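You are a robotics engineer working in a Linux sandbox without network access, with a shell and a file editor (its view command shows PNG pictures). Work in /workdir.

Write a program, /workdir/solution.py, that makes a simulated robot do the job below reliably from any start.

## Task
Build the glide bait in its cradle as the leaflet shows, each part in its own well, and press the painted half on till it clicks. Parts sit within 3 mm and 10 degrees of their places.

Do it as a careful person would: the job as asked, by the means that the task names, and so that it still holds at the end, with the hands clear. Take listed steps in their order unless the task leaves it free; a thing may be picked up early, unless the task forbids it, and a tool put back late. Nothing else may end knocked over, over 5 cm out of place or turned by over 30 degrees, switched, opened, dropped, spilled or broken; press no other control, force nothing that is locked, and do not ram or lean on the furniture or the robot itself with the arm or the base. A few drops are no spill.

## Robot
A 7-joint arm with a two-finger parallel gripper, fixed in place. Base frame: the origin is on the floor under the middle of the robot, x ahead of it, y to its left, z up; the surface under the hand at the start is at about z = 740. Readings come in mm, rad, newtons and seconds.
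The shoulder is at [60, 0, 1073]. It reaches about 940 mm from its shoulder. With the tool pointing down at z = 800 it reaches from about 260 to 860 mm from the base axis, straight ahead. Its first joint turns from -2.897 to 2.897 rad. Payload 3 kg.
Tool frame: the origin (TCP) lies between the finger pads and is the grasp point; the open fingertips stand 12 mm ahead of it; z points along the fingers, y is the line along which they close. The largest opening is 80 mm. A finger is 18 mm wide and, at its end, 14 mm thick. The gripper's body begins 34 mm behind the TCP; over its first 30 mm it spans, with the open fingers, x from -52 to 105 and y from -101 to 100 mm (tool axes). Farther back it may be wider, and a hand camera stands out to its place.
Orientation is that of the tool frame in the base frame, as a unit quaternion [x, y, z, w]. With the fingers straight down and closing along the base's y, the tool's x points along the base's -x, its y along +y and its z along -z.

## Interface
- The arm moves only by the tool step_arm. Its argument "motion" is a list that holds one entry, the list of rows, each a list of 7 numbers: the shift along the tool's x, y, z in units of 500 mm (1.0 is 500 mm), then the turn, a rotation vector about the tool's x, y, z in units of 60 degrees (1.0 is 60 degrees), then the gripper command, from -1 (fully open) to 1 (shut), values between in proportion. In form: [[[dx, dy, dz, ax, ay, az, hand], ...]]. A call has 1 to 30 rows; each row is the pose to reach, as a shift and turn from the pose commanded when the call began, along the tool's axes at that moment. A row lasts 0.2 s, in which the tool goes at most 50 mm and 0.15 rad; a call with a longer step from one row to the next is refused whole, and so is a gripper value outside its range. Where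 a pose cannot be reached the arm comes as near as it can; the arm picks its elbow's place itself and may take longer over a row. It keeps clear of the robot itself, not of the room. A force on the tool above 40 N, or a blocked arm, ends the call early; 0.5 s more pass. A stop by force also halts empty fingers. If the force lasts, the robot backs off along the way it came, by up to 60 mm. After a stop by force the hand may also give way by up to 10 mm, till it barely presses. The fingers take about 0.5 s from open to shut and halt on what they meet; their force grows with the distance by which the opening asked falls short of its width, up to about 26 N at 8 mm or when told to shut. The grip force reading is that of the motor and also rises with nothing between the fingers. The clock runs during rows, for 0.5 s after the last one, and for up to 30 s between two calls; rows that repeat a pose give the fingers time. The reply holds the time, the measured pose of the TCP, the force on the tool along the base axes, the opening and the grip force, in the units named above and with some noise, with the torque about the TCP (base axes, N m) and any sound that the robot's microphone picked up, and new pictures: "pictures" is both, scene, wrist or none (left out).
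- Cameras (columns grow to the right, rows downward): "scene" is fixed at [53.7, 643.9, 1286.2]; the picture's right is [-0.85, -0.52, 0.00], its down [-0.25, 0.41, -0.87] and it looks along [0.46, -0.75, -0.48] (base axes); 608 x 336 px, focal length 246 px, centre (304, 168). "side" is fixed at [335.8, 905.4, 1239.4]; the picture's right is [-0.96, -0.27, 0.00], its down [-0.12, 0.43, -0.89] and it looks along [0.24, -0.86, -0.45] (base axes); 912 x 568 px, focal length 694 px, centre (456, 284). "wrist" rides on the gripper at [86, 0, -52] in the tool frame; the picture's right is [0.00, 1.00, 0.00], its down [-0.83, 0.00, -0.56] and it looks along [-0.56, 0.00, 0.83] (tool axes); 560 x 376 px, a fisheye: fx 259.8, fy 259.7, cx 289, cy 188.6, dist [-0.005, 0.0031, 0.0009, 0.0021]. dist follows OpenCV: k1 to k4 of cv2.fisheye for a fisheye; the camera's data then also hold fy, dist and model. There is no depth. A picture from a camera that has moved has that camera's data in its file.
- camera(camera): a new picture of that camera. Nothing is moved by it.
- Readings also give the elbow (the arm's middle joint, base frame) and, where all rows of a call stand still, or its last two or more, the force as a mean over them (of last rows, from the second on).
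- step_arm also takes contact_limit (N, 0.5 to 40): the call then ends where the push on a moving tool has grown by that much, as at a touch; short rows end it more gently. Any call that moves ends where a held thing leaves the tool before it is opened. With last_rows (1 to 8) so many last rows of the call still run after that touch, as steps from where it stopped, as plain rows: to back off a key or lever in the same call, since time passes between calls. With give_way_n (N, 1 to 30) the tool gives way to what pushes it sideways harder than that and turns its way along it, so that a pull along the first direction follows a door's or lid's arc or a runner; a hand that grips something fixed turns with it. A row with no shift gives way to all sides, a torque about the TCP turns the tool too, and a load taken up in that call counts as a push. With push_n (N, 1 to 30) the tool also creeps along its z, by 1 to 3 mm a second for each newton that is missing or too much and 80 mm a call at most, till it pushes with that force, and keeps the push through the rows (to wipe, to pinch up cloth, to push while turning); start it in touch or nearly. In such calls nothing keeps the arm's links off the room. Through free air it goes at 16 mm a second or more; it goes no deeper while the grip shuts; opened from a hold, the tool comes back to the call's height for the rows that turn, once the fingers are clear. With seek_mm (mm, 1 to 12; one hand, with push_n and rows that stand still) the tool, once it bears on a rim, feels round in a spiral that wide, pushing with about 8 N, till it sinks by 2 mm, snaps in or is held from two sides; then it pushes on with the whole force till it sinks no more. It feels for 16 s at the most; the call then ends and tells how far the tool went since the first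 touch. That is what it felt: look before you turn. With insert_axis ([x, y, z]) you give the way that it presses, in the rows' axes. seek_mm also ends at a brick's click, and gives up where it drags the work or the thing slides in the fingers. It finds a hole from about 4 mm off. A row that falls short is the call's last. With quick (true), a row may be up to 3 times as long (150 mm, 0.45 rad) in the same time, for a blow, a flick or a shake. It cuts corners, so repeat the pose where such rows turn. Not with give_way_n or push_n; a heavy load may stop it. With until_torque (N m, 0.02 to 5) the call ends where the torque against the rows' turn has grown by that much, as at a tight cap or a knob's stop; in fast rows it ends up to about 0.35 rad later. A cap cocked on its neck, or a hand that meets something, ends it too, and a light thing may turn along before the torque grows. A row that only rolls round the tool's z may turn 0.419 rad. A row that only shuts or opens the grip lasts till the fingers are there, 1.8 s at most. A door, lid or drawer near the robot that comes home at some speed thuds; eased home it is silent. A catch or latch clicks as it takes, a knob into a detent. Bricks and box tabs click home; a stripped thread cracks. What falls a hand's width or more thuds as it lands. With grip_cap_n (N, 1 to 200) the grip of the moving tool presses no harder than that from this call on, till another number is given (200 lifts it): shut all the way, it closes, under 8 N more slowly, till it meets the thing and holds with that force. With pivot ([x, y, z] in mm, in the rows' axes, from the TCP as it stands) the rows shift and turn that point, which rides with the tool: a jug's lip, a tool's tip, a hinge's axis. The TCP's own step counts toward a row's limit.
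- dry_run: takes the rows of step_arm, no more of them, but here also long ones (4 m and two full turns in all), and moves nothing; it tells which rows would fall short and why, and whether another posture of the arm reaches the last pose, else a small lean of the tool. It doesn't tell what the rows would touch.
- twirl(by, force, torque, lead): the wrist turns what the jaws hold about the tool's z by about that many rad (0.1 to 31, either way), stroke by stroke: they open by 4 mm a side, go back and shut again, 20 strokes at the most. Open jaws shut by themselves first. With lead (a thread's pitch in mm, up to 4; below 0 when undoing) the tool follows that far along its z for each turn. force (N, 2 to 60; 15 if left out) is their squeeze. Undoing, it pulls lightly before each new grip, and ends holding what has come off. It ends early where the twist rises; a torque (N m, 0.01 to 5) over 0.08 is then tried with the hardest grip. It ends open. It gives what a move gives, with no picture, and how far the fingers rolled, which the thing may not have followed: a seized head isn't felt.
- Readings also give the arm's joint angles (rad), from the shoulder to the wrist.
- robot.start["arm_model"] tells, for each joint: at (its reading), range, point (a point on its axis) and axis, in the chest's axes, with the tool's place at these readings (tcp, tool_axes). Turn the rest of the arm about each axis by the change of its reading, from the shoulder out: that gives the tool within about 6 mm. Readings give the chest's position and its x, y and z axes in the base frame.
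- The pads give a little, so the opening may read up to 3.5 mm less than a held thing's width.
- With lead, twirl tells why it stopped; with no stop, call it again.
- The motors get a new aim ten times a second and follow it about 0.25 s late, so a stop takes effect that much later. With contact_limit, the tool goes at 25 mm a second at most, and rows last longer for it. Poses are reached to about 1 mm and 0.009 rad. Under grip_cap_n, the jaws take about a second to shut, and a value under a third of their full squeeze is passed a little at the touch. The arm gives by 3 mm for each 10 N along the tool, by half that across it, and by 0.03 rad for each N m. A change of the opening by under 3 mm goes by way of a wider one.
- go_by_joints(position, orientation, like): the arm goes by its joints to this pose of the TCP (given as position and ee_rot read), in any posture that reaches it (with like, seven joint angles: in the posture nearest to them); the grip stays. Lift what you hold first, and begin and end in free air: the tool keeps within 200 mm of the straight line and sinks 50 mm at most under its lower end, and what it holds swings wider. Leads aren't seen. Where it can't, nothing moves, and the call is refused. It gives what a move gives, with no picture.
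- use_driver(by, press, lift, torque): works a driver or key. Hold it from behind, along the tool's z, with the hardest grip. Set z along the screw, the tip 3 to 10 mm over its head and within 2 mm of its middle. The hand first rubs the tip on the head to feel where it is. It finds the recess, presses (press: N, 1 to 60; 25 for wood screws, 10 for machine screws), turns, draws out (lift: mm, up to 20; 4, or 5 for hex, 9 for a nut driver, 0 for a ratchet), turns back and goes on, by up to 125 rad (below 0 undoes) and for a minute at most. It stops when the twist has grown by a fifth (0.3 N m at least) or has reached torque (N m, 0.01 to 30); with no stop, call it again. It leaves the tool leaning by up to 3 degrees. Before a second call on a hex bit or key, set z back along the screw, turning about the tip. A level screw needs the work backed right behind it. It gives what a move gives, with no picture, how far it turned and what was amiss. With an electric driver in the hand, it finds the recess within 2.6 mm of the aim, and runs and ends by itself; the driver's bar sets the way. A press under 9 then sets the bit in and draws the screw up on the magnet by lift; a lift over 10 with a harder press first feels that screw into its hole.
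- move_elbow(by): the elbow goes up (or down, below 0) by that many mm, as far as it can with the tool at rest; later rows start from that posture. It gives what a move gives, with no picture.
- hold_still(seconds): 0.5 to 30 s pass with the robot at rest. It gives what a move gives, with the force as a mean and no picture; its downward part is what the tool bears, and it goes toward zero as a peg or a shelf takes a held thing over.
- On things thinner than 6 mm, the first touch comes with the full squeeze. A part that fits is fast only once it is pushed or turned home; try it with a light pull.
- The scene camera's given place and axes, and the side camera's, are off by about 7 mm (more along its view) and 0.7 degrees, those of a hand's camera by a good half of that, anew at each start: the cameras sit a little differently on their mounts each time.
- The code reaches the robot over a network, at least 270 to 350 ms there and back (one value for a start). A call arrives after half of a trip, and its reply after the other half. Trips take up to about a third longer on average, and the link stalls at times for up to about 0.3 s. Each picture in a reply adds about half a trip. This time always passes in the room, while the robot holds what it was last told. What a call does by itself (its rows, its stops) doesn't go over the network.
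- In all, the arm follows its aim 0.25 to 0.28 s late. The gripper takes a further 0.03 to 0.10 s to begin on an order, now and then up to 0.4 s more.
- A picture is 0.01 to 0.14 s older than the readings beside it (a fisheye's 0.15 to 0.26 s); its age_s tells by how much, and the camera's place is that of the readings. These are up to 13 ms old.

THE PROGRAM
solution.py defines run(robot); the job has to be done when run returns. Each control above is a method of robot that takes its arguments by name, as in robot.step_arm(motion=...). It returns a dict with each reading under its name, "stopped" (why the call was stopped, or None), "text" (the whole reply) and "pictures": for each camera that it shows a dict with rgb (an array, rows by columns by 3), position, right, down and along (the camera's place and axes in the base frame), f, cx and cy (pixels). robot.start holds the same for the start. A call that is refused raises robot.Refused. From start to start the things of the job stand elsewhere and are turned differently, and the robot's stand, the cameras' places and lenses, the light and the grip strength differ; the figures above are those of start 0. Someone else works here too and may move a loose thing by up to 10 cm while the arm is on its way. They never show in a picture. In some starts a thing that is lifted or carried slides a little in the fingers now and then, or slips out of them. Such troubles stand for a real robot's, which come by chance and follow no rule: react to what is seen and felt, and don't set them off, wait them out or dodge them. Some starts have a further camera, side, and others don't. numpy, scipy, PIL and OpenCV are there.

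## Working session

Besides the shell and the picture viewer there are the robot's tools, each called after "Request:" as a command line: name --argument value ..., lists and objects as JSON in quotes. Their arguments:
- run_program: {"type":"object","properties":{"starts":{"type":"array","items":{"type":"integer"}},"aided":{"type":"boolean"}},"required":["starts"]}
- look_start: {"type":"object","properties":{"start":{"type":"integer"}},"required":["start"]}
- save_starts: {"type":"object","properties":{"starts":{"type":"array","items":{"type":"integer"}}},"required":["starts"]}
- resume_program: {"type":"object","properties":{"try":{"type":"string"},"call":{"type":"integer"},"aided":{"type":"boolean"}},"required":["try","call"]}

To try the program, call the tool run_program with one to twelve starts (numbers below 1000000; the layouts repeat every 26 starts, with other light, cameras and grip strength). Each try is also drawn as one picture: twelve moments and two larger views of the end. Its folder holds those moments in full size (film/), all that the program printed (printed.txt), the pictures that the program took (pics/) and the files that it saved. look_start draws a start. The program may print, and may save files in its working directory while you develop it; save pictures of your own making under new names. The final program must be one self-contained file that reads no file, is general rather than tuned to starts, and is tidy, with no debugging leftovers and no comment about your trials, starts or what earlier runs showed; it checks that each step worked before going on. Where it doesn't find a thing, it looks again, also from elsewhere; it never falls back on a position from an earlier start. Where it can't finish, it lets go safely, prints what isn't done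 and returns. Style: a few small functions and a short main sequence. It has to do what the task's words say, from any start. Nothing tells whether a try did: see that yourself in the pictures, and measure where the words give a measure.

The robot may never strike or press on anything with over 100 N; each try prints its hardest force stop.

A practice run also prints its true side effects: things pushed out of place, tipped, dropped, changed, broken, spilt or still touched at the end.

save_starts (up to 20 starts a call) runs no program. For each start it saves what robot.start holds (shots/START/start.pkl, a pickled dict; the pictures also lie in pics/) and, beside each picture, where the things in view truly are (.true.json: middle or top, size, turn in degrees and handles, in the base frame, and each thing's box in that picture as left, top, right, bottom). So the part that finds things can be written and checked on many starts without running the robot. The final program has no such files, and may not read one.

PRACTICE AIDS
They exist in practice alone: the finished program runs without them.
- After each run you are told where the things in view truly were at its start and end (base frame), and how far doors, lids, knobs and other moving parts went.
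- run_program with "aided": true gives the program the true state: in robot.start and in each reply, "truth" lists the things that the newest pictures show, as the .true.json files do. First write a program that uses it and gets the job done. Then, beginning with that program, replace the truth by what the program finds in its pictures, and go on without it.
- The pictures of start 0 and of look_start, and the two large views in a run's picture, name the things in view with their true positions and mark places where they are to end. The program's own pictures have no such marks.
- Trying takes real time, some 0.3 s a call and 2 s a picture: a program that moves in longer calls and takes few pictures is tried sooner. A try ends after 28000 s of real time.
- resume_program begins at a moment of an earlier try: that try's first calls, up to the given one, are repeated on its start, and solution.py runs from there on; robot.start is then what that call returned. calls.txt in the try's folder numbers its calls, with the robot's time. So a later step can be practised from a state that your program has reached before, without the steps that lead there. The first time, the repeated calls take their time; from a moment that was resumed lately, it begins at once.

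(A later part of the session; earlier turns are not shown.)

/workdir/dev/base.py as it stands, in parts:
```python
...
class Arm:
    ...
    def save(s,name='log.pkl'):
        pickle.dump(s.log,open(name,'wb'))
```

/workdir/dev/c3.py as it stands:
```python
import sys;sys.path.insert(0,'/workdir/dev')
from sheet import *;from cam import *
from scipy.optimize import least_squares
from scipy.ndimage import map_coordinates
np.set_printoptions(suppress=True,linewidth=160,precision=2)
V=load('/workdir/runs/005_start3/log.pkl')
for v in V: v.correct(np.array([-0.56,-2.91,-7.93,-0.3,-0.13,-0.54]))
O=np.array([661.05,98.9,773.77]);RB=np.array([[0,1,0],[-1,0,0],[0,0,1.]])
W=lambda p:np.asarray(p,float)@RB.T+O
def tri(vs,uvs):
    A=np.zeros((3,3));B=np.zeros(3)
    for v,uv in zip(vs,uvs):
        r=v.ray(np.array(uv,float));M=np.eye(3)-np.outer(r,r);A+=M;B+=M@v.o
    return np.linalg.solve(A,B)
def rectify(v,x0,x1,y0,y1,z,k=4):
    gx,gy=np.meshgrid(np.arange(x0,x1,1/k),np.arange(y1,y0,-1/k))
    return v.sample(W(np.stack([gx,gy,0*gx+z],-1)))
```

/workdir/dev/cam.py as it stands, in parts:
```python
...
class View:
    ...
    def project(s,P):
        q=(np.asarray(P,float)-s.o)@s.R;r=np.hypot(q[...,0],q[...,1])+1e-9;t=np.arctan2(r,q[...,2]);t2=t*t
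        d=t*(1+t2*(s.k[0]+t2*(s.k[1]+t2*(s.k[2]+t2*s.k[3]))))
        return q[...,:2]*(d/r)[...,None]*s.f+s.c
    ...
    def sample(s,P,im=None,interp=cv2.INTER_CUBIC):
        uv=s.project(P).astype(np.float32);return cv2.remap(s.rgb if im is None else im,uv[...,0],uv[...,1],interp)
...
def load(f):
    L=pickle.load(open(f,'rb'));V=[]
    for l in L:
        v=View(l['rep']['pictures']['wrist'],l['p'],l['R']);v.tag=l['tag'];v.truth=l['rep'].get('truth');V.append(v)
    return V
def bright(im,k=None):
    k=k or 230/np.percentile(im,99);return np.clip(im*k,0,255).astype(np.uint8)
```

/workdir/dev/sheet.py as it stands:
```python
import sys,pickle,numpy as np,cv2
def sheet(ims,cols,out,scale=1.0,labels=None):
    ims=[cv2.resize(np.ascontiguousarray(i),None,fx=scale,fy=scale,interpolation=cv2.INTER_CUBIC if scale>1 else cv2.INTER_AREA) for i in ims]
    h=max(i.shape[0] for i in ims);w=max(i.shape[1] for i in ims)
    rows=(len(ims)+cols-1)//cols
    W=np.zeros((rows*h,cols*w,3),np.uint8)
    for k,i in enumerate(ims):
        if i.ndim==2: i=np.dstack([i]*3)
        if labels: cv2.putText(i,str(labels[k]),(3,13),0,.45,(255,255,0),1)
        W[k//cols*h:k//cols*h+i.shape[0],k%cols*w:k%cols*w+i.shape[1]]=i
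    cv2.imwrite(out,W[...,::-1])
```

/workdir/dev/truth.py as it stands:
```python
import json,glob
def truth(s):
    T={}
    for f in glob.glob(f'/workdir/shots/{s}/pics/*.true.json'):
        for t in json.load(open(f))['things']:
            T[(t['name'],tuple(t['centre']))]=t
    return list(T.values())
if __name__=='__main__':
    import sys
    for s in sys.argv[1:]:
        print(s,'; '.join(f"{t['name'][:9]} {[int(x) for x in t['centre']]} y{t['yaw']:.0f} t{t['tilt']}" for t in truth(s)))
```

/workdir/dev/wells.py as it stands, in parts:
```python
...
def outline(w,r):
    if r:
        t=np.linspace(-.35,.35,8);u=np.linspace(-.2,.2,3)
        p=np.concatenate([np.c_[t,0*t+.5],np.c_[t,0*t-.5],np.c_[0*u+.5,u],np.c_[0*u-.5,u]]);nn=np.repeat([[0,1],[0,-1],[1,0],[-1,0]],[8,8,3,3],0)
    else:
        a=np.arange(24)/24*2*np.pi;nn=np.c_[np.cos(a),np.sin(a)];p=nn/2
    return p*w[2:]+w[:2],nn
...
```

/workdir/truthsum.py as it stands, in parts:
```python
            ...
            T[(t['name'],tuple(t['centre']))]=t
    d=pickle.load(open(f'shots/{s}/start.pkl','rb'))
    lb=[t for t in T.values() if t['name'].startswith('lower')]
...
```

View /tmp/a.png

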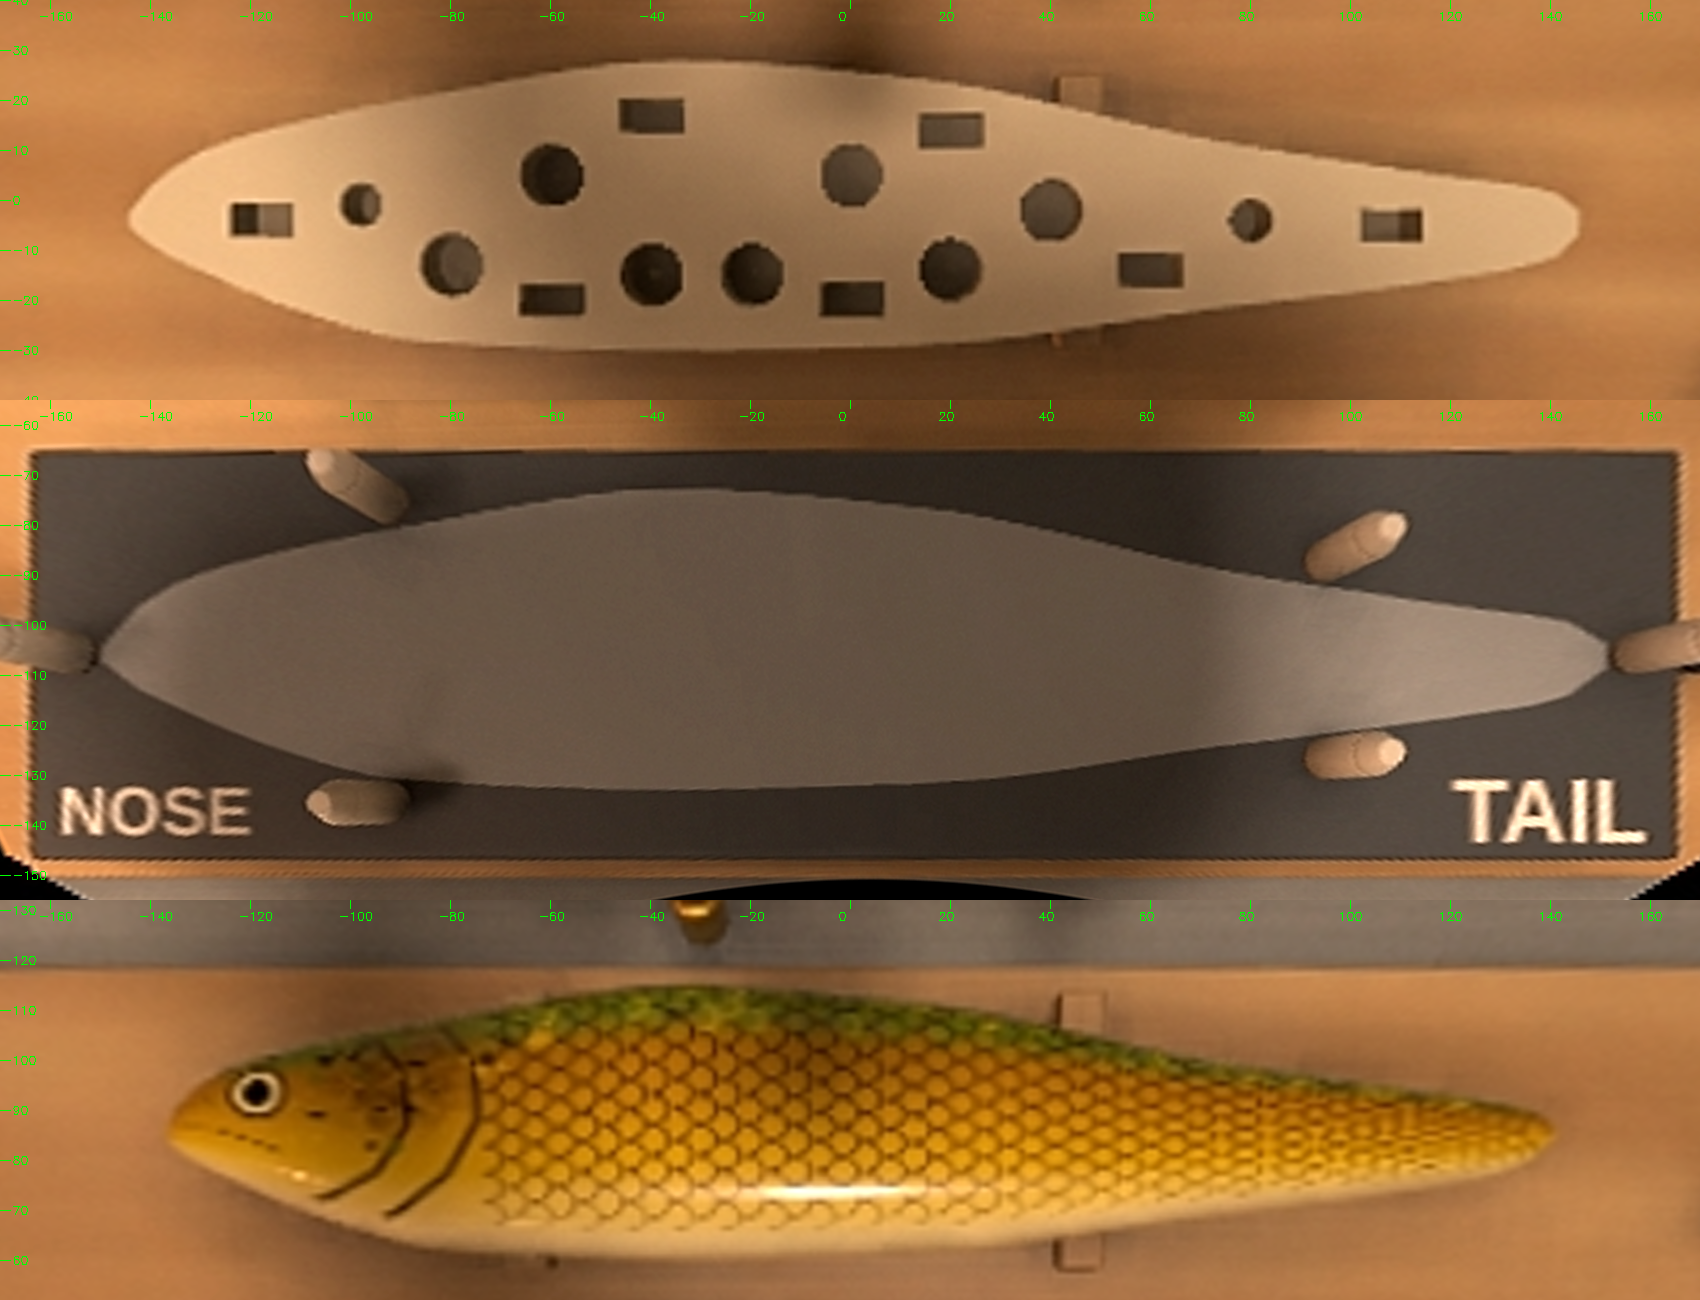

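```bash
cd /workdir; cat > /tmp/t.py <<'E'
import sys;sys.path.insert(0,'dev')
from c3 import *
from scipy.ndimage import gaussian_filter1d
for v in V[:25]: v.g=cv2.GaussianBlur(np.log(v.rgb[...,2]+10.),(0,0),.6)
im=rectify(V[0],-170,170,-40,40,0,5).astype(float)
m=(im[...,2]/im[...,0]>.47).astype(np.uint8);m=cv2.morphologyEx(m,cv2.MORPH_OPEN,np.ones((7,7)))
c=max(cv2.findContours(m,cv2.RETR_EXTERNAL,cv2.CHAIN_APPROX_NONE)[0],key=len)[:,0].astype(float)
c=gaussian_filter1d(c,8,axis=0,mode='wrap')[::5];p=np.c_[c[:,0]/5-170,40-c[:,1]/5]
def refine(p,z,ids,org=(0,0),rng=1.5):
    t=np.roll(p,-2,0)-np.roll(p,2,0);n=np.c_[t[:,1],-t[:,0]];n/=np.linalg.norm(n,axis=1)[:,None]
    if (n*(p-p.mean(0))).sum()<0:n=-n
    s=np.arange(-rng,rng+.01,.05);Q=p[:,None]+org+n[:,None]*s[:,None];Q=W(np.dstack([Q,0*Q[...,0]+z]));D=0
    for i in ids:
        uv=V[i].project(Q);pr=map_coordinates(V[i].g,[uv[...,1],uv[...,0]],order=3)
        ok=(uv[:,0,1]>4)&(uv[:,0,1]<255)&(abs(uv[:,0,0]-289)<250)
        D=D-np.gradient(pr,axis=1)*ok[:,None]
    D=gaussian_filter1d(D,1,axis=0,mode='wrap')
    return p+n*s[D.argmax(1)][:,None]
for _ in range(2): p=refine(p,0,range(14))
p=gaussian_filter1d(p,.7,axis=0,mode='wrap')
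a=cv2.approxPolyDP(p.astype(np.float32),.1,True)[:,0];print(len(a),p.min(0),p.max(0));print([tuple(np.round(q.astype(float),1).tolist()) for q in a])
q=p
for r in (3,1.5): q=refine(q,-9.85,range(14,22),(0.3,-103),r)
q+=(0.3,-103);print(q.min(0),q.max(0))
for x in (-120,-90,-40,0,60,100,130):
    f=lambda p,s:np.mean(p[(abs(p[:,0]-x)<1.5)&(s*(p[:,1]-p[:,1].mean())>0),1])
    print(x,np.array([f(p,1),f(p,-1),f(q,1)-f(p,1),f(q,-1)-f(p,-1)]))
np.save('dev/outline.npy',p)
# posts
ims=[]
for px,py in [(-149,-103),(-89,-76),(-89,-134),(91,-88),(91,-125),(151,-106)]:
    vs=sorted(range(14,22),key=lambda i:np.linalg.norm(V[i].project(W([px,py,0]))-[289,120]))[:3]
    for z in (-9.85,8):
        for i in vs:
            im=bright(rectify(V[i],px-12,px+12,py-12,py+12,z,6));cv2.drawMarker(im,(72,72),(0,255,0),0,8);ims.append(im)
sheet(ims,12,'/tmp/a.png')
E
python3 /tmp/t.py
```

```text
70 [-144.49  -30.1 ] [145.51  28.1 ]
[(-144.5, -4.1), (-144.2, -5.2), (-143.5, -6.2), (-140.7, -8.7), (-136.7, -11.0), (-131.7, -13.5), (-122.7, -17.5), (-114.7, -20.8), (-107.7, -23.1), (-95.6, -26.6), (-89.6, -27.8), (-86.6, -28.2), (-73.6, -29.0), (-55.6, -29.8), (-28.6, -30.1), (-1.6, -29.5), (16.4, -28.7), (25.4, -28.2), (39.4, -26.5), (72.4, -21.6), (100.4, -18.4), (119.4, -15.7), (130.4, -14.0), (136.4, -12.6), (140.4, -11.2), (142.3, -10.0), (144.1, -8.3), (144.8, -7.4), (145.3, -6.4), (145.5, -4.4), (145.3, -2.4), (144.8, -1.5), (144.1, -0.7), (142.3, 0.7), (141.3, 1.3), (139.3, 2.1), (134.2, 3.1), (127.2, 4.2), (122.2, 4.7), (105.2, 6.9), (96.2, 8.4), (85.2, 9.9), (82.3, 10.6), (73.4, 11.9), (61.4, 14.4), (46.6, 17.9), (41.6, 19.2), (32.8, 21.2), (24.8, 22.7), (15.8, 24.1), (-0.2, 26.0), (-5.2, 26.3), (-10.2, 26.9), (-19.2, 27.6), (-34.1, 28.1), (-44.8, 27.5), (-48.8, 27.2), (-55.9, 26.3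), (-69.9, 23.8), (-79.8, 21.9), (-92.8, 19.6), (-102.8, 17.5), (-111.8, 15.4), (-122.8, 12.5), (-129.9, 9.8), (-133.9, 7.5), (-136.9, 5.5), (-140.8, 2.0), (-143.9, -1.8), (-144.4, -2.9)]
[-144.59 -133.08] [145.49 -75.07]
-120 [  13.33  -18.76 -103.   -102.7 ]
-90 [  20.09  -27.78 -103.32 -102.76]
-40 [  27.78  -30.   -102.95 -103.02]
0 [  25.94  -29.43 -103.05 -102.88]
60 [  14.62  -23.35 -102.85 -102.99]
100 [   7.71  -18.4  -102.76 -102.91]
130 [   3.65  -14.   -102.74 -103.18]
```

View /tmp/a.png

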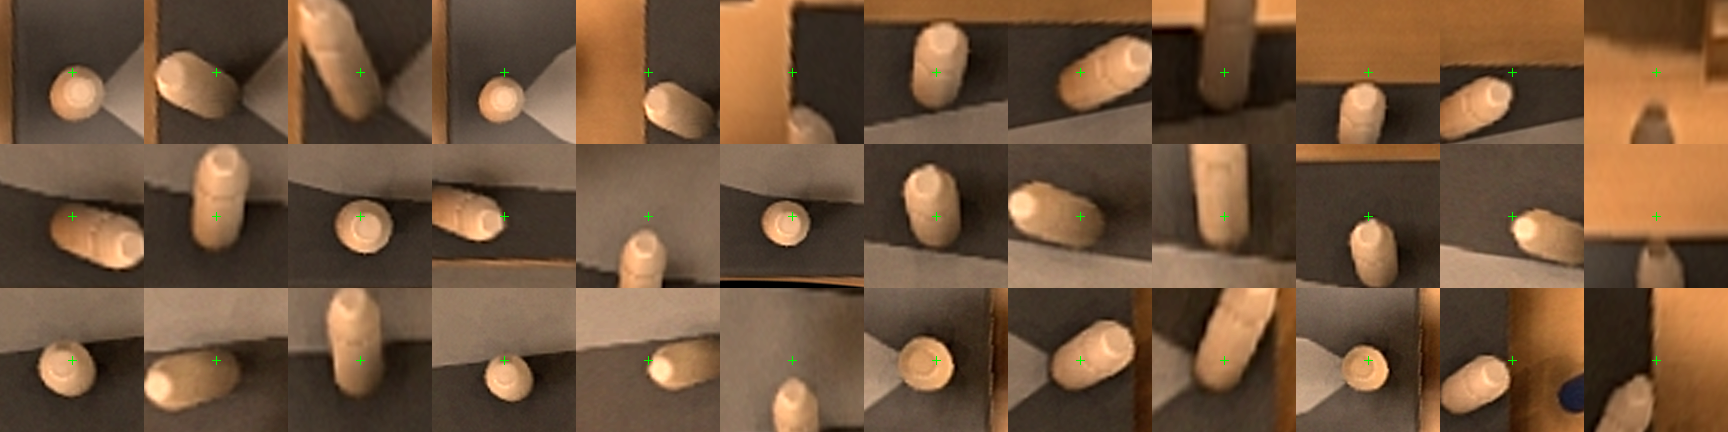

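```bash
cd /workdir; cat > dev/base2.py <<'E'
import numpy as np, cv2, pickle
from scipy.spatial.transform import Rotation as Rot
np.set_printoptions(suppress=True,linewidth=160,precision=2)
def rz(a): return Rot.from_euler('z',a,degrees=True).as_matrix()
def ry(a): return Rot.from_euler('y',a,degrees=True).as_matrix()
def rx(a): return Rot.from_euler('x',a,degrees=True).as_matrix()
DOWN=np.diag([-1.,1,-1])
class Arm:
    def __init__(s,robot):
        s.r=robot; s.take(robot.start); s.hand=-1 if s.rep['opening']>75 else 1; s.log=[]; s.cp,s.cR=s.p,s.R
    def take(s,rep):
        s.rep=rep; s.p=np.array(rep['position'],float); s.R=Rot.from_quat(rep['ee_rot']).as_matrix(); return rep
    def go(s,p=None,R=None,opening=None,step=40,turn=.13,hold=0,tag='',**kw):
        p=s.cp if p is None else np.asarray(p,float); R=s.cR if R is None else R
        if opening is not None: s.hand=1-opening/40
        while True:
            d=s.cR.T@(p-s.cp); w=Rot.from_matrix(s.cR.T@R).as_rotvec()
            n=max(1,int(np.ceil(max(np.linalg.norm(d)/step,np.linalg.norm(w)/turn))))
            m=min(n,30-hold)
            rows=[[*(d*k/n/500),*(w*k/n/(np.pi/3)),s.hand] for k in range(1,m+1)]
            rows+=[rows[-1]]*hold
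            rep=s.take(s.r.step_arm(motion=[[list(map(float,r)) for r in rows]],**kw))
            s.cp=s.cp+s.cR@d*m/n; s.cR=s.cR@Rot.from_rotvec(w*m/n).as_matrix()
            if m==n or rep['stopped']: break
        if tag: s.say(tag)
        if rep['stopped'] or 'push_n' in kw: s.cp,s.cR=s.p,s.R
        if rep.get('pictures'): s.log.append(dict(tag=tag,p=s.p,R=s.R,rep=rep))
        return rep
    def say(s,tag):
        r=s.rep
        extra={k:v for k,v in r.items() if k not in ('stopped','text','t','position','ee_rot','ft_force','wrist_torque','opening','gripper_force','joint angles','elbow','chest position','chest axes','pictures','truth') and not k.startswith('joints allow')}
        print(f"{tag} t{r['t']} p{s.p} e{s.p-s.cp} {np.degrees(Rot.from_matrix(s.R@s.cR.T).as_rotvec())} F{r['ft_force']} o{r['opening']} g{r['gripper_force']}",r['stopped'] or '',extra or '')
    def save(s,name='log.pkl'):
        pickle.dump(s.log,open(name,'wb'))
E
cat dev/base2.py - > solution.py <<'E'
def run(robot):
    a=Arm(robot)
    a.go([450,0,800],DOWN,0,tag='far',pictures='wrist')
    a.go(tag='again',pictures='wrist'); a.go(tag='again',hold=4,pictures='wrist')
    for d in ([.3,0,0],[.3,0,0],[-.6,0,0],[0,.5,0],[0,-1,0],[0,0,-.5],[0,3,0],[20,0,0]): a.go(a.cp+d,tag=f'small{d}')
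    a.go([450,0,762],tag='low',hold=3)
    a.go([450,0,745],tag='touch',contact_limit=3,step=2); print(a.rep['text'])
    a.go(tag='stay',hold=3)
    a.go(a.cp+[0,0,-1],tag='press1',hold=3); a.go(a.cp+[0,0,-2],tag='press2',hold=3)
    a.go([450,0,830],tag='up')
    O=np.array([661.05,98.9,773.77]);RB=np.array([[0,1,0],[-1,0,0],[0,0,1.]])
    W=lambda *p:RB@np.array(p,float)+O
    a.go(W(-15,-1.2,50),rz(90)@DOWN,72,tag='over',hold=2,pictures='wrist')
    a.go(W(-15,-1.2,1),step=15,tag='down',hold=2,contact_limit=8,pictures='wrist')
    a.go(opening=0,tag='shut',hold=2,pictures='wrist')
    a.go(W(-15,-1.2,40),step=10,tag='lift',hold=2,pictures='both')
    a.go(W(-15,-1.2-102.95,40),step=20,tag='carry',hold=2,pictures='wrist')
    a.go(W(-15,-1.2-102.95,3),step=3,tag='set',contact_limit=5,pictures='wrist')
    a.go(tag='stay',hold=3)
    a.go(opening=72,tag='open',hold=2)
    a.go(a.cp+[0,0,50],tag='up')
    for yaw,dx in [(90,40),(0,0)]:
        a.go(W(dx,-103,60)+rz(yaw)@[60,0,0],rz(yaw)@DOWN,tag='look',hold=2,pictures='wrist')
    print(a.rep['truth'][0])
    a.save()
E
```

```text
(no output)
```

Request:
run_program --starts '[3]' --aided true

```text
start 3: the program ran to its end; ended at 54 s after 28 calls; force stops 0; side effects: none; picture: runs/006_start3/film.png
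truly, at the start (base frame, mm): lower bait half middle [661.0, 99.0, 765.0], turned -90.0 degrees; grey lead weight middle [608.0, -188.0, 758.0], turned 126.0 degrees; grey lead weight middle [734.0, -97.0, 758.0], turned 109.0 degrees; grey lead weight middle [562.0, -307.0, 749.0], turned 116.0 degrees; grey lead weight middle [637.0, -151.0, 758.0], turned -178.0 degrees; brass rattle middle [803.0, 133.0, 749.0], turned 156.0 degrees; brass rattle middle [669.0, -191.0, 758.0], turned -160.0 degrees; brass rattle middle [601.0, -261.0, 758.0], turned -93.0 degrees; blue dowel middle [558.0, -82.0, 758.0], turned -40.0 degrees; blue dowel middle [778.0, -117.0, 758.0], turned -49.0 degrees; short hook hanger middle [569.0, -230.0, 754.0], turned -170.0 degrees; short hook hanger middle [574.0, -370.0, 749.0], turned -60.0 degrees; long line tie middle [780.0, -289.0, 750.0], turned 104.0 degrees; green back fin middle [676.0, 483.0, 748.0], turned -85.0 degrees; yellow back fin middle [567.0, 440.0, 754.0], turned 161.0 degrees; red belly fin middle [557.0, 306.0, 754.0], turned 174.0 degrees
truly, at the end (base frame, mm): lower bait half middle [557.0, 98.0, 771.0], turned -90.0 degrees; grey lead weight middle [608.0, -188.0, 758.0], turned 126.0 degrees; grey lead weight middle [734.0, -97.0, 758.0], turned 109.0 degrees; grey lead weight middle [562.0, -307.0, 749.0], turned 116.0 degrees; grey lead weight middle [637.0, -151.0, 758.0], turned -178.0 degrees; brass rattle middle [803.0, 133.0, 749.0], turned 156.0 degrees; brass rattle middle [669.0, -191.0, 758.0], turned -160.0 degrees; brass rattle middle [601.0, -261.0, 758.0], turned -93.0 degrees; blue dowel middle [558.0, -82.0, 758.0], turned -40.0 degrees; blue dowel middle [778.0, -117.0, 758.0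], turned -49.0 degrees; short hook hanger middle [569.0, -230.0, 754.0], turned -170.0 degrees; short hook hanger middle [574.0, -370.0, 749.0], turned -60.0 degrees; long line tie middle [780.0, -289.0, 750.0], turned 104.0 degrees; green back fin middle [676.0, 483.0, 748.0], turned -85.0 degrees; yellow back fin middle [567.0, 440.0, 754.0], turned 161.0 degrees; red belly fin middle [557.0, 306.0, 754.0], turned 174.0 degrees
row 7: the force on the tool changed by as much as was asked; the commanded pose now lies on the row's line, as far along as the tool got
stay t20.6 p[450.3   0.2 752.4] e[ 0.1  0.  -0.6] [0. 0. 0.] F[0.1, 0.6, 1.0] o0.2 g25.1  {'mean force': [-0.42, -0.1, 0.37]}
press1 t22.2 p[450.4   0.2 752.4] e[0.2 0.  0.4] [0. 0. 0.] F[-0.7, 0.1, 3.1] o0.2 g25.4  {'mean force': [-0.58, -0.21, 3.05]}
press2 t23.9 p[450.4   0.2 752.4] e[0.2 0.  2.4] [0. 0. 0.] F[-2.1, -0.2, 9.0] o0.2 g25.4  {'mean force': [-1.99, -0.31, 8.57]}
up t25.5 p[449.5   0.3 828.5] e[-0.5  0.3 -1.5] [0. 0. 0.] F[-0.5, -0.3, -0.2] o0.2 g24.3  
over t29.3 p[659.7 113.6 821.9] e[-0.15 -0.3  -1.87] [ 0.08  0.24 -0.08] F[0.7, 0.1, 0.9] o72.0 g0.0  {'mean force': [0.56, 0.07, -0.22]}
down t32.8 p[659.9 114.4 773.1] e[ 0.05  0.5  -1.67] [ 0.08  0.24 -0.08] F[-0.2, 0.2, 0.6] o72.0 g0.1  {'mean force': [0.16, 0.28, -0.18]}
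shut t34.7 p[659.8 114.3 773.3] e[-0.05  0.4  -1.47] [-0.08  0.24 -0.16] F[0.2, -0.4, 0.1] o56.6 g32.2  {'mean force': [-0.44, -0.02, 0.12]}
lift t36.9 p[659.5 113.8 812.5] e[-0.35 -0.1  -1.27] [ 0.    0.16 -0.16] F[0.9, -0.3, -1.3] o56.6 g32.2  {'mean force': [-0.22, -0.08, -0.8]}
carry t39.7 p[555.3 114.  811.5] e[-1.6   0.1  -2.27] [ 0.    0.16 -0.16] F[-0.4, -0.1, -0.6] o56.6 g32.5  {'mean force': [-0.24, 0.04, -0.55]}
set t43.6 p[556.6 113.7 779.2] e[-0.3  -0.2   2.43] [-0.24  0.08 -0.16] F[-0.2, 0.9, 0.2] o56.6 g31.6 stopped in row 13: the force on the tool changed by as much as was asked; the commanded pose now lies on the row's line, as far along as the tool got {'stopped in row 13': "the force on the tool changed by as much as was asked; the commanded pose now lies on the row's line, as far along as the tool got"}
stay t45.5 p[556.5 113.7 779.2] e[-0.1  0.   0. ] [0.   0.   0.16] F[0.1, 2.7, -0.7] o56.6 g31.7  {'mean force': [0.6, 2.3, -0.34]}
open t47.1 p[556.3 112.4 779.3] e[-0.3 -1.3  0.1] [ 0.08 -0.08  0.16] F[-0.9, 0.4, 0.7] o72.6 g0.1  {'mean force': [0.2, 0.47, 0.11]}
up t48.4 p[557.9 112.9 829.1] e[ 1.3 -0.8 -0.1] [0. 0. 0.] F[0.1, 0.1, -0.9] o72.6 g0.1  
look t49.9 p[559.3 119.  833.5] e[ 1.25  0.1  -0.27] [ 0.24 -0.08  0.  ] F[0.6, 0.4, 0.2] o72.6 g0.0  {'mean force': [0.06, 0.04, 0.07]}
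look t53.9 p[617.   98.8 832.7] e[-1.05 -0.1  -1.07] [ 0.34 -0.23  0.34] F[-0.1, 0.1, 0.6] o72.6 g0.0  {'mean force': [-0.08, 0.01, -0.18]}
{'name': 'lower bait half', 'centre': [557.0, 98.0, 771.0], 'size': [290.0, 58.0, 16.0], 'yaw': -90.0, 'tilt': 0, 'foot_top_z': [763.0, 779.0]}
```

```bash
cd /workdir; head -22 runs/006_start3/printed.txt | cut -c1-220; cat > /tmp/t.py <<'E'
import sys;sys.path.insert(0,'dev')
from cam import *;from sheet import *
np.set_printoptions(suppress=True,linewidth=160,precision=2)
V=load('runs/006_start3/log.pkl')
for v in V: print(v.tag,(v.o0-v.tp)@v.tR,np.degrees(Rot.from_matrix(v.tR.T@v.R0).as_rotvec()))
sheet([bright(V[i].rgb) for i in (2,5,8,9)],2,'/tmp/a.png',1.3)
E
python3 /tmp/t.py
```

```text
far t2.4 p[452.1  -1.  799.6] e[ 2.1 -1.  -0.4] [ 0.   -0.11  0.  ] F[0.3, -0.6, 0.2] o0.2 g24.7  
again t3.6 p[451.6  -1.3 799.5] e[ 1.6 -1.3 -0.5] [0. 0. 0.] F[-1.2, -0.2, 0.1] o0.2 g25.1  {'mean force': [0.09, -0.11, -0.24]}
again t5.7 p[451.6  -1.3 799.5] e[ 1.6 -1.3 -0.5] [0. 0. 0.] F[-0.4, 0.0, -0.3] o0.2 g24.9  {'mean force': [-0.23, -0.02, -0.2]}
small[0.3, 0, 0] t6.9 p[451.7  -0.2 799.3] e[ 1.4 -0.2 -0.7] [0. 0. 0.] F[0.5, -0.8, -0.7] o0.2 g24.7  
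small[0.3, 0, 0] t8.1 p[451.7  -0.2 799.3] e[ 1.1 -0.2 -0.7] [0. 0. 0.] F[0.3, 0.8, 0.5] o0.2 g25.0  
small[-0.6, 0, 0] t9.3 p[450.4   0.1 799.3] e[ 0.4  0.1 -0.7] [0. 0. 0.] F[0.1, -0.2, -0.3] o0.2 g24.8  
small[0, 0.5, 0] t10.4 p[450.4   0.1 799.3] e[ 0.4 -0.4 -0.7] [0. 0. 0.] F[0.1, -0.2, -0.1] o0.2 g25.0  
small[0, -1, 0] t11.4 p[450.3   0.1 800.4] e[0.3 0.6 0.4] [0. 0. 0.] F[-0.6, 0.3, 0.7] o0.2 g25.2  
small[0, 0, -0.5] t12.5 p[450.3   0.1 800.4] e[0.3 0.6 0.9] [0. 0. 0.] F[1.0, 0.3, -0.3] o0.2 g25.0  
small[0, 3, 0] t13.6 p[450.3   3.4 800.4] e[0.3 0.9 0.9] [0. 0. 0.] F[0.3, 0.6, 0.3] o0.2 g24.8  
small[20, 0, 0] t14.7 p[470.7   3.  799.5] e[0.7 0.5 0. ] [0.   0.11 0.  ] F[-0.4, -0.5, -0.8] o0.2 g25.1  
low t16.6 p[450.5  -0.4 763. ] e[ 0.5 -0.4  1. ] [0. 0. 0.] F[-0.6, -0.8, 0.5] o0.2 g24.9  {'mean force': [0.02, 0.2, -0.49]}
touch t18.9 p[450.2   0.2 753. ] e[0.2 0.2 8. ] [0. 0. 0.] F[0.7, 0.8, -1.4] o0.2 g25.0 stopped in row 7: the force on the tool changed by as much as was asked; the commanded pose now lies on the row's line, as far along
t: 18.9
position: [450.2, 0.2, 753.0]
ee_rot: [0.0, 1.0, 0.0, 0.0]
ft_force: [0.7, 0.8, -1.4]
wrist_torque: [-0.04, 0.06, 0.06]
opening: 0.2
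gripper_force: 25.0
joint angles: [0.005, 0.374, -0.002, 2.695, 0.012, 0.072, -0.009]
elbow: [253.5, 1.1, 1339.0]
far [ 87.5   -0.4  -52.58] [-26.72 -26.89  87.1 ]
again [ 87.6  -0.4 -52.4] [-26.8  -26.95  87.09]
again [ 87.6  -0.4 -52.4] [-26.8  -26.95  87.1 ]
over [ 86.93   1.1  -52.82] [-26.65 -26.86  87.1 ]
down [ 87.03   1.2  -52.72] [-26.67 -26.86  87.1 ]
shut [ 86.88   1.18 -52.97] [-26.62 -26.83  87.09]
lift [ 86.7   0.8 -52.4] [-26.71 -26.76  87.08]
carry [ 86.6   1.  -52.9] [-26.69 -26.76  87.1 ]
set [ 86.93   0.93 -52.73] [-26.69 -26.78  87.01]
look [ 87.08   1.33 -52.87] [-26.66 -26.79  87.14]
look [ 87.29  -0.46 -52.75] [-26.71 -26.96  87.1 ]
```

View /tmp/a.png

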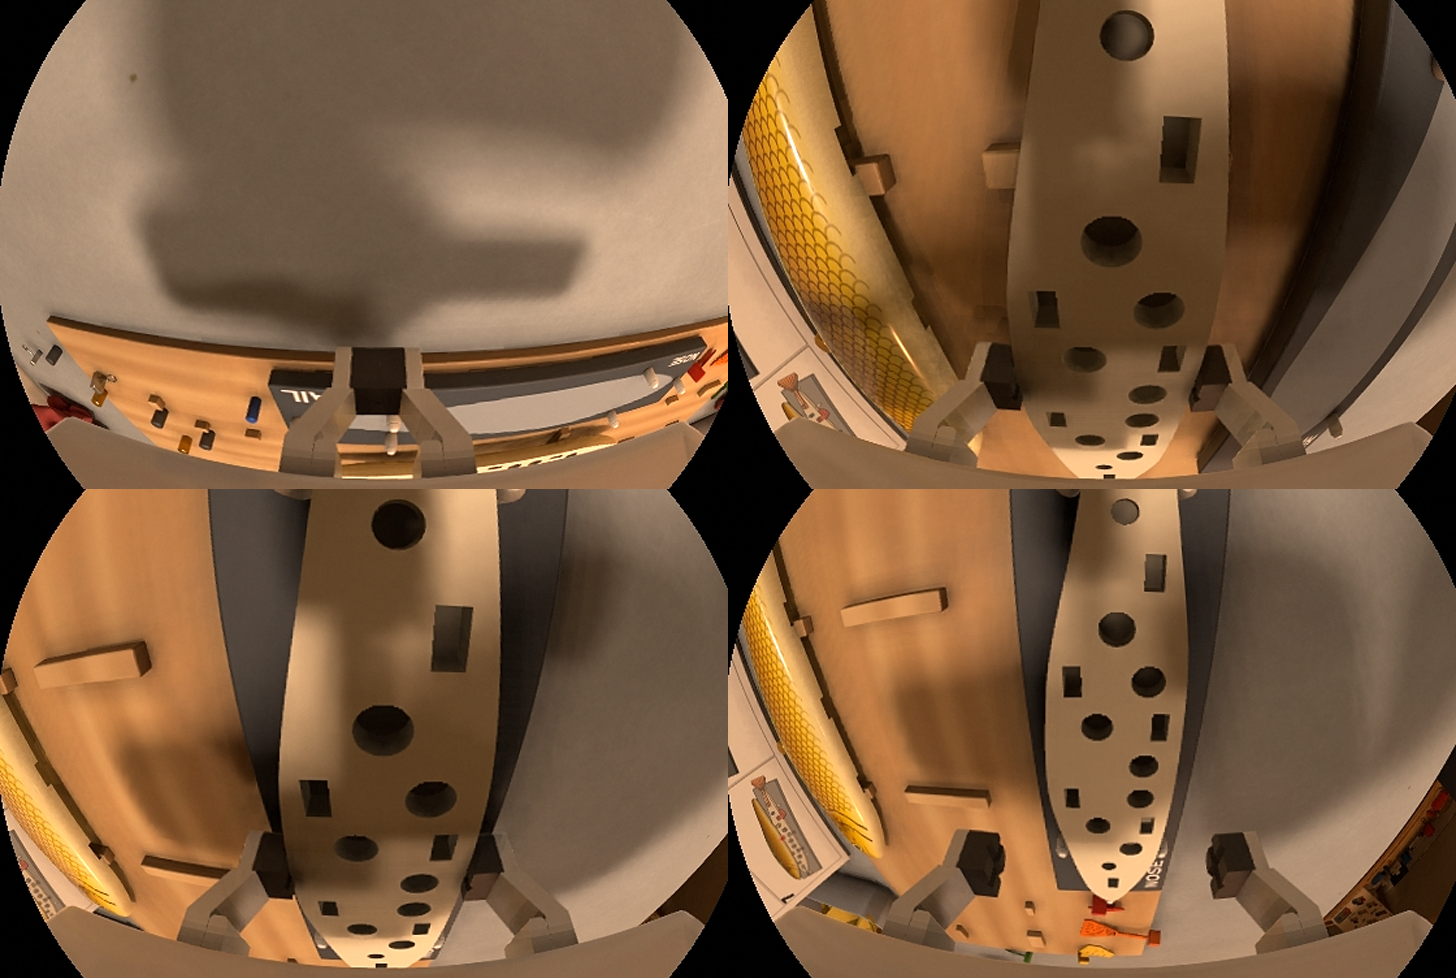

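```bash
cd /workdir; cat > /tmp/t.py <<'E'
import sys;sys.path.insert(0,'dev')
from c3 import *
from truth import truth
# hand overlay
ims=[]
def box(c,im,p,R,lo,hi,col,Rl=np.eye(3),o=np.zeros(3)):
    pts=np.array([[x,y,z] for x in(lo[0],hi[0]) for y in (lo[1],hi[1]) for z in (lo[2],hi[2])])@Rl.T+o
    q=pts@R.T+p-c['position'];z=q@c['along'];uv=np.c_[q@c['right']/z*c['f']+c['cx'],q@c['down']/z*c['f']+c['cy']]
    for i in range(8):
        for j in (1,2,4):
            if not i&j: cv2.line(im,tuple((uv[i]*3+1).astype(int).tolist()),tuple((uv[i|j]*3+1).astype(int).tolist()),col,1)
    return uv.mean(0)
for s in (4,15,2,12):
    d=pickle.load(open(f'shots/{s}/start.pkl','rb'));c=d['pictures']['side'];im=cv2.resize(bright(c['rgb']),None,fx=3,fy=3,interpolation=cv2.INTER_CUBIC)
    p=np.array(d['position']);R=Rot.from_quat(d['ee_rot']).as_matrix()
    u=box(c,im,p,R,(-22,-101,-100),(22,101,-34),(0,255,0));box(c,im,p,R,(-9,-54,-8),(9,54,12),(0,255,0))
    box(c,im,p,R,(-52,-12,-105),(-28,12,-60),(0,255,255))
    box(c,im,p,R,(-14,-14,-30),(14,14,-2),(255,0,255),np.array([[0,1.,0],[-.827,0,-.562],[-.562,0,.827]]).T,np.array([86.5,0,-52.8]))
    im=np.pad(im,((300,0),(0,300),(0,0)));u=(u*3).astype(int)+[0,300];ims.append(im[u[1]-230:u[1]+270,u[0]-330:u[0]+420])
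sheet(ims,2,'/tmp/a.png')
# mosaic of the board top
gx,gy=np.meshgrid(np.arange(-420,420,.5),np.arange(140,-170,-.5));P=W(np.stack([gx,gy,0*gx-18],-1))
acc=0;ws=0
for v in V:
    uv=v.project(P);d=np.linalg.norm(P-v.o,axis=-1);w=((v.o[2]-P[...,2])/d)**12/d**3*((uv[...,1]>3)&(uv[...,1]<255)&(abs(uv[...,0]-289)<250))
    acc=acc+v.sample(P)*w[...,None];ws=ws+w
im=bright(acc/(ws[...,None]+1e-30))
for x in range(-400,420,20): cv2.line(im,((x+420)*2,0),((x+420)*2,8),(0,255,0));cv2.putText(im,str(x),((x+420)*2-12,20),0,.35,(0,255,0))
for y in range(-160,140,20): cv2.line(im,(0,(140-y)*2),(10,(140-y)*2),(0,255,0));cv2.putText(im,str(y),(12,(140-y)*2+4),0,.4,(0,255,0))
cv2.imwrite('/tmp/b.png',im[...,::-1])
E
python3 /tmp/t.py
```

```text
(no output)
```

View /tmp/a.png

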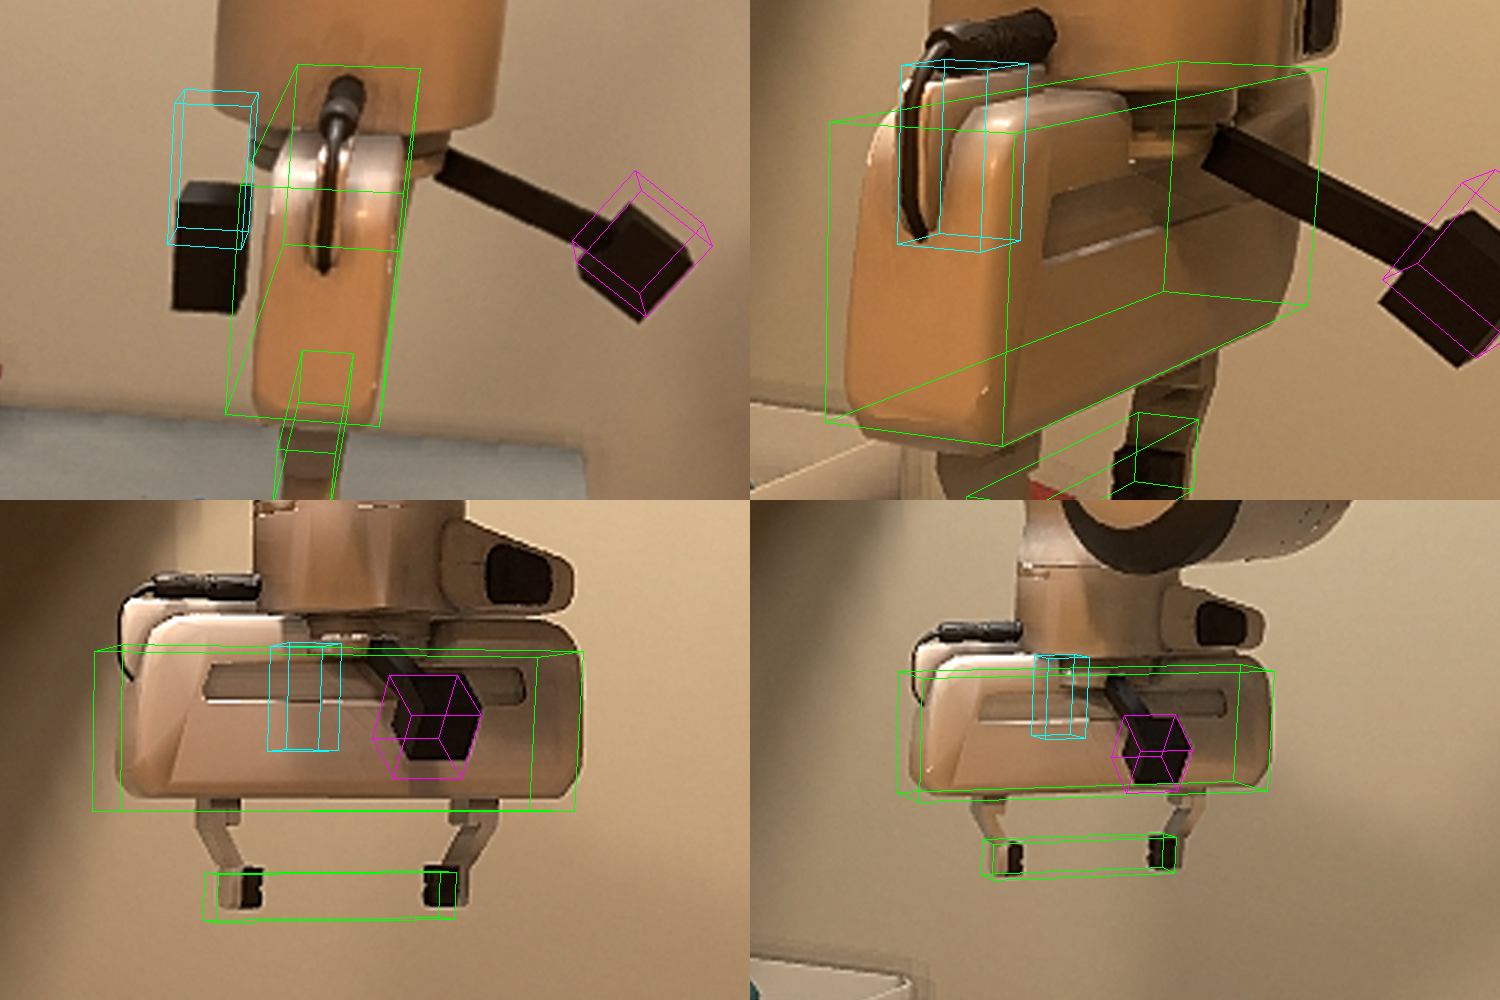

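View /tmp/b.png

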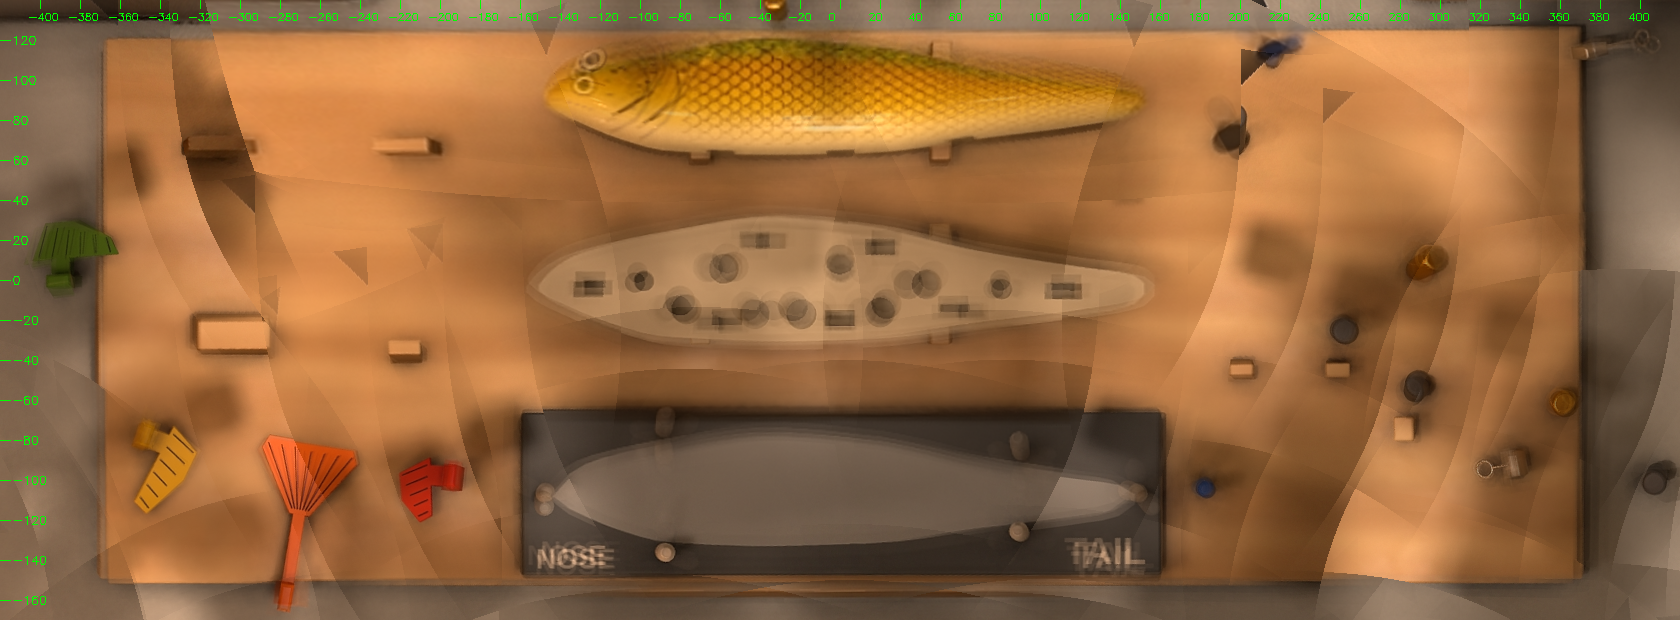

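```bash
cd /workdir; cat dev/base2.py - > solution.py <<'E'
def rel(a,ds,**kw):
    rows=[[*(a.R.T@np.array(d)/500),0,0,0,a.hand] for d in ds]
    return a.take(a.r.step_arm(motion=[[list(map(float,r)) for r in rows]],**kw))
def run(robot):
    a=Arm(robot); g=np.random.default_rng(1)
    a.go([450,0,800],DOWN,0)
    for lean in (56,48,-30,-40):
        R=ry(lean)@DOWN if lean>0 else rz(-170)@ry(lean)@DOWN
        if lean==-30: a.go([400,0,830],DOWN); a.go([400,0,830],rz(-90)@DOWN)
        a.go([360,0,830],R); a.go([360,0,795 if lean<0 else 775],R,tag=f'lean{lean}')
        a.go([360,0,745],R,step=1.5,contact_limit=2.5); a.go(hold=2); print('touch',lean,a.p,a.R[2],a.rep['mean force'])
        a.go(a.cp+[0,0,40])
    a.go([400,0,850],rz(-90)@DOWN); a.go([400,0,850],DOWN); a.go([558,99,830],rz(90)@DOWN)
    for mode in ('plain','dither','descend'):
        for k in range(5):
            T=np.array([558+g.uniform(-20,20),99+g.uniform(-100,100),800])
            a.cp,a.cR=a.p,a.R
            a.go(T+[0,0,12 if mode=='descend' else 0],rz(90)@DOWN,step=25); E=[a.p-T]
            for i in range(4):
                d=T-a.p
                if mode=='plain': rel(a,[d])
                elif mode=='dither': rel(a,[d+2*np.array([1,1,1]),d-1.2*np.array([1,1,1]),d+.6*np.array([1,1,1]),d])
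                else: rel(a,[d+[0,0,9-3*i]])
                E.append(a.p-T)
            rel(a,[[0,0,-2*j] for j in range(1,5)]);E.append(a.p-T)
            print(mode,' '.join('(%.1f %.1f %.1f)'%tuple(e) for e in E))
            rel(a,[[0,0,30]])
E
```

```text
(no output)
```

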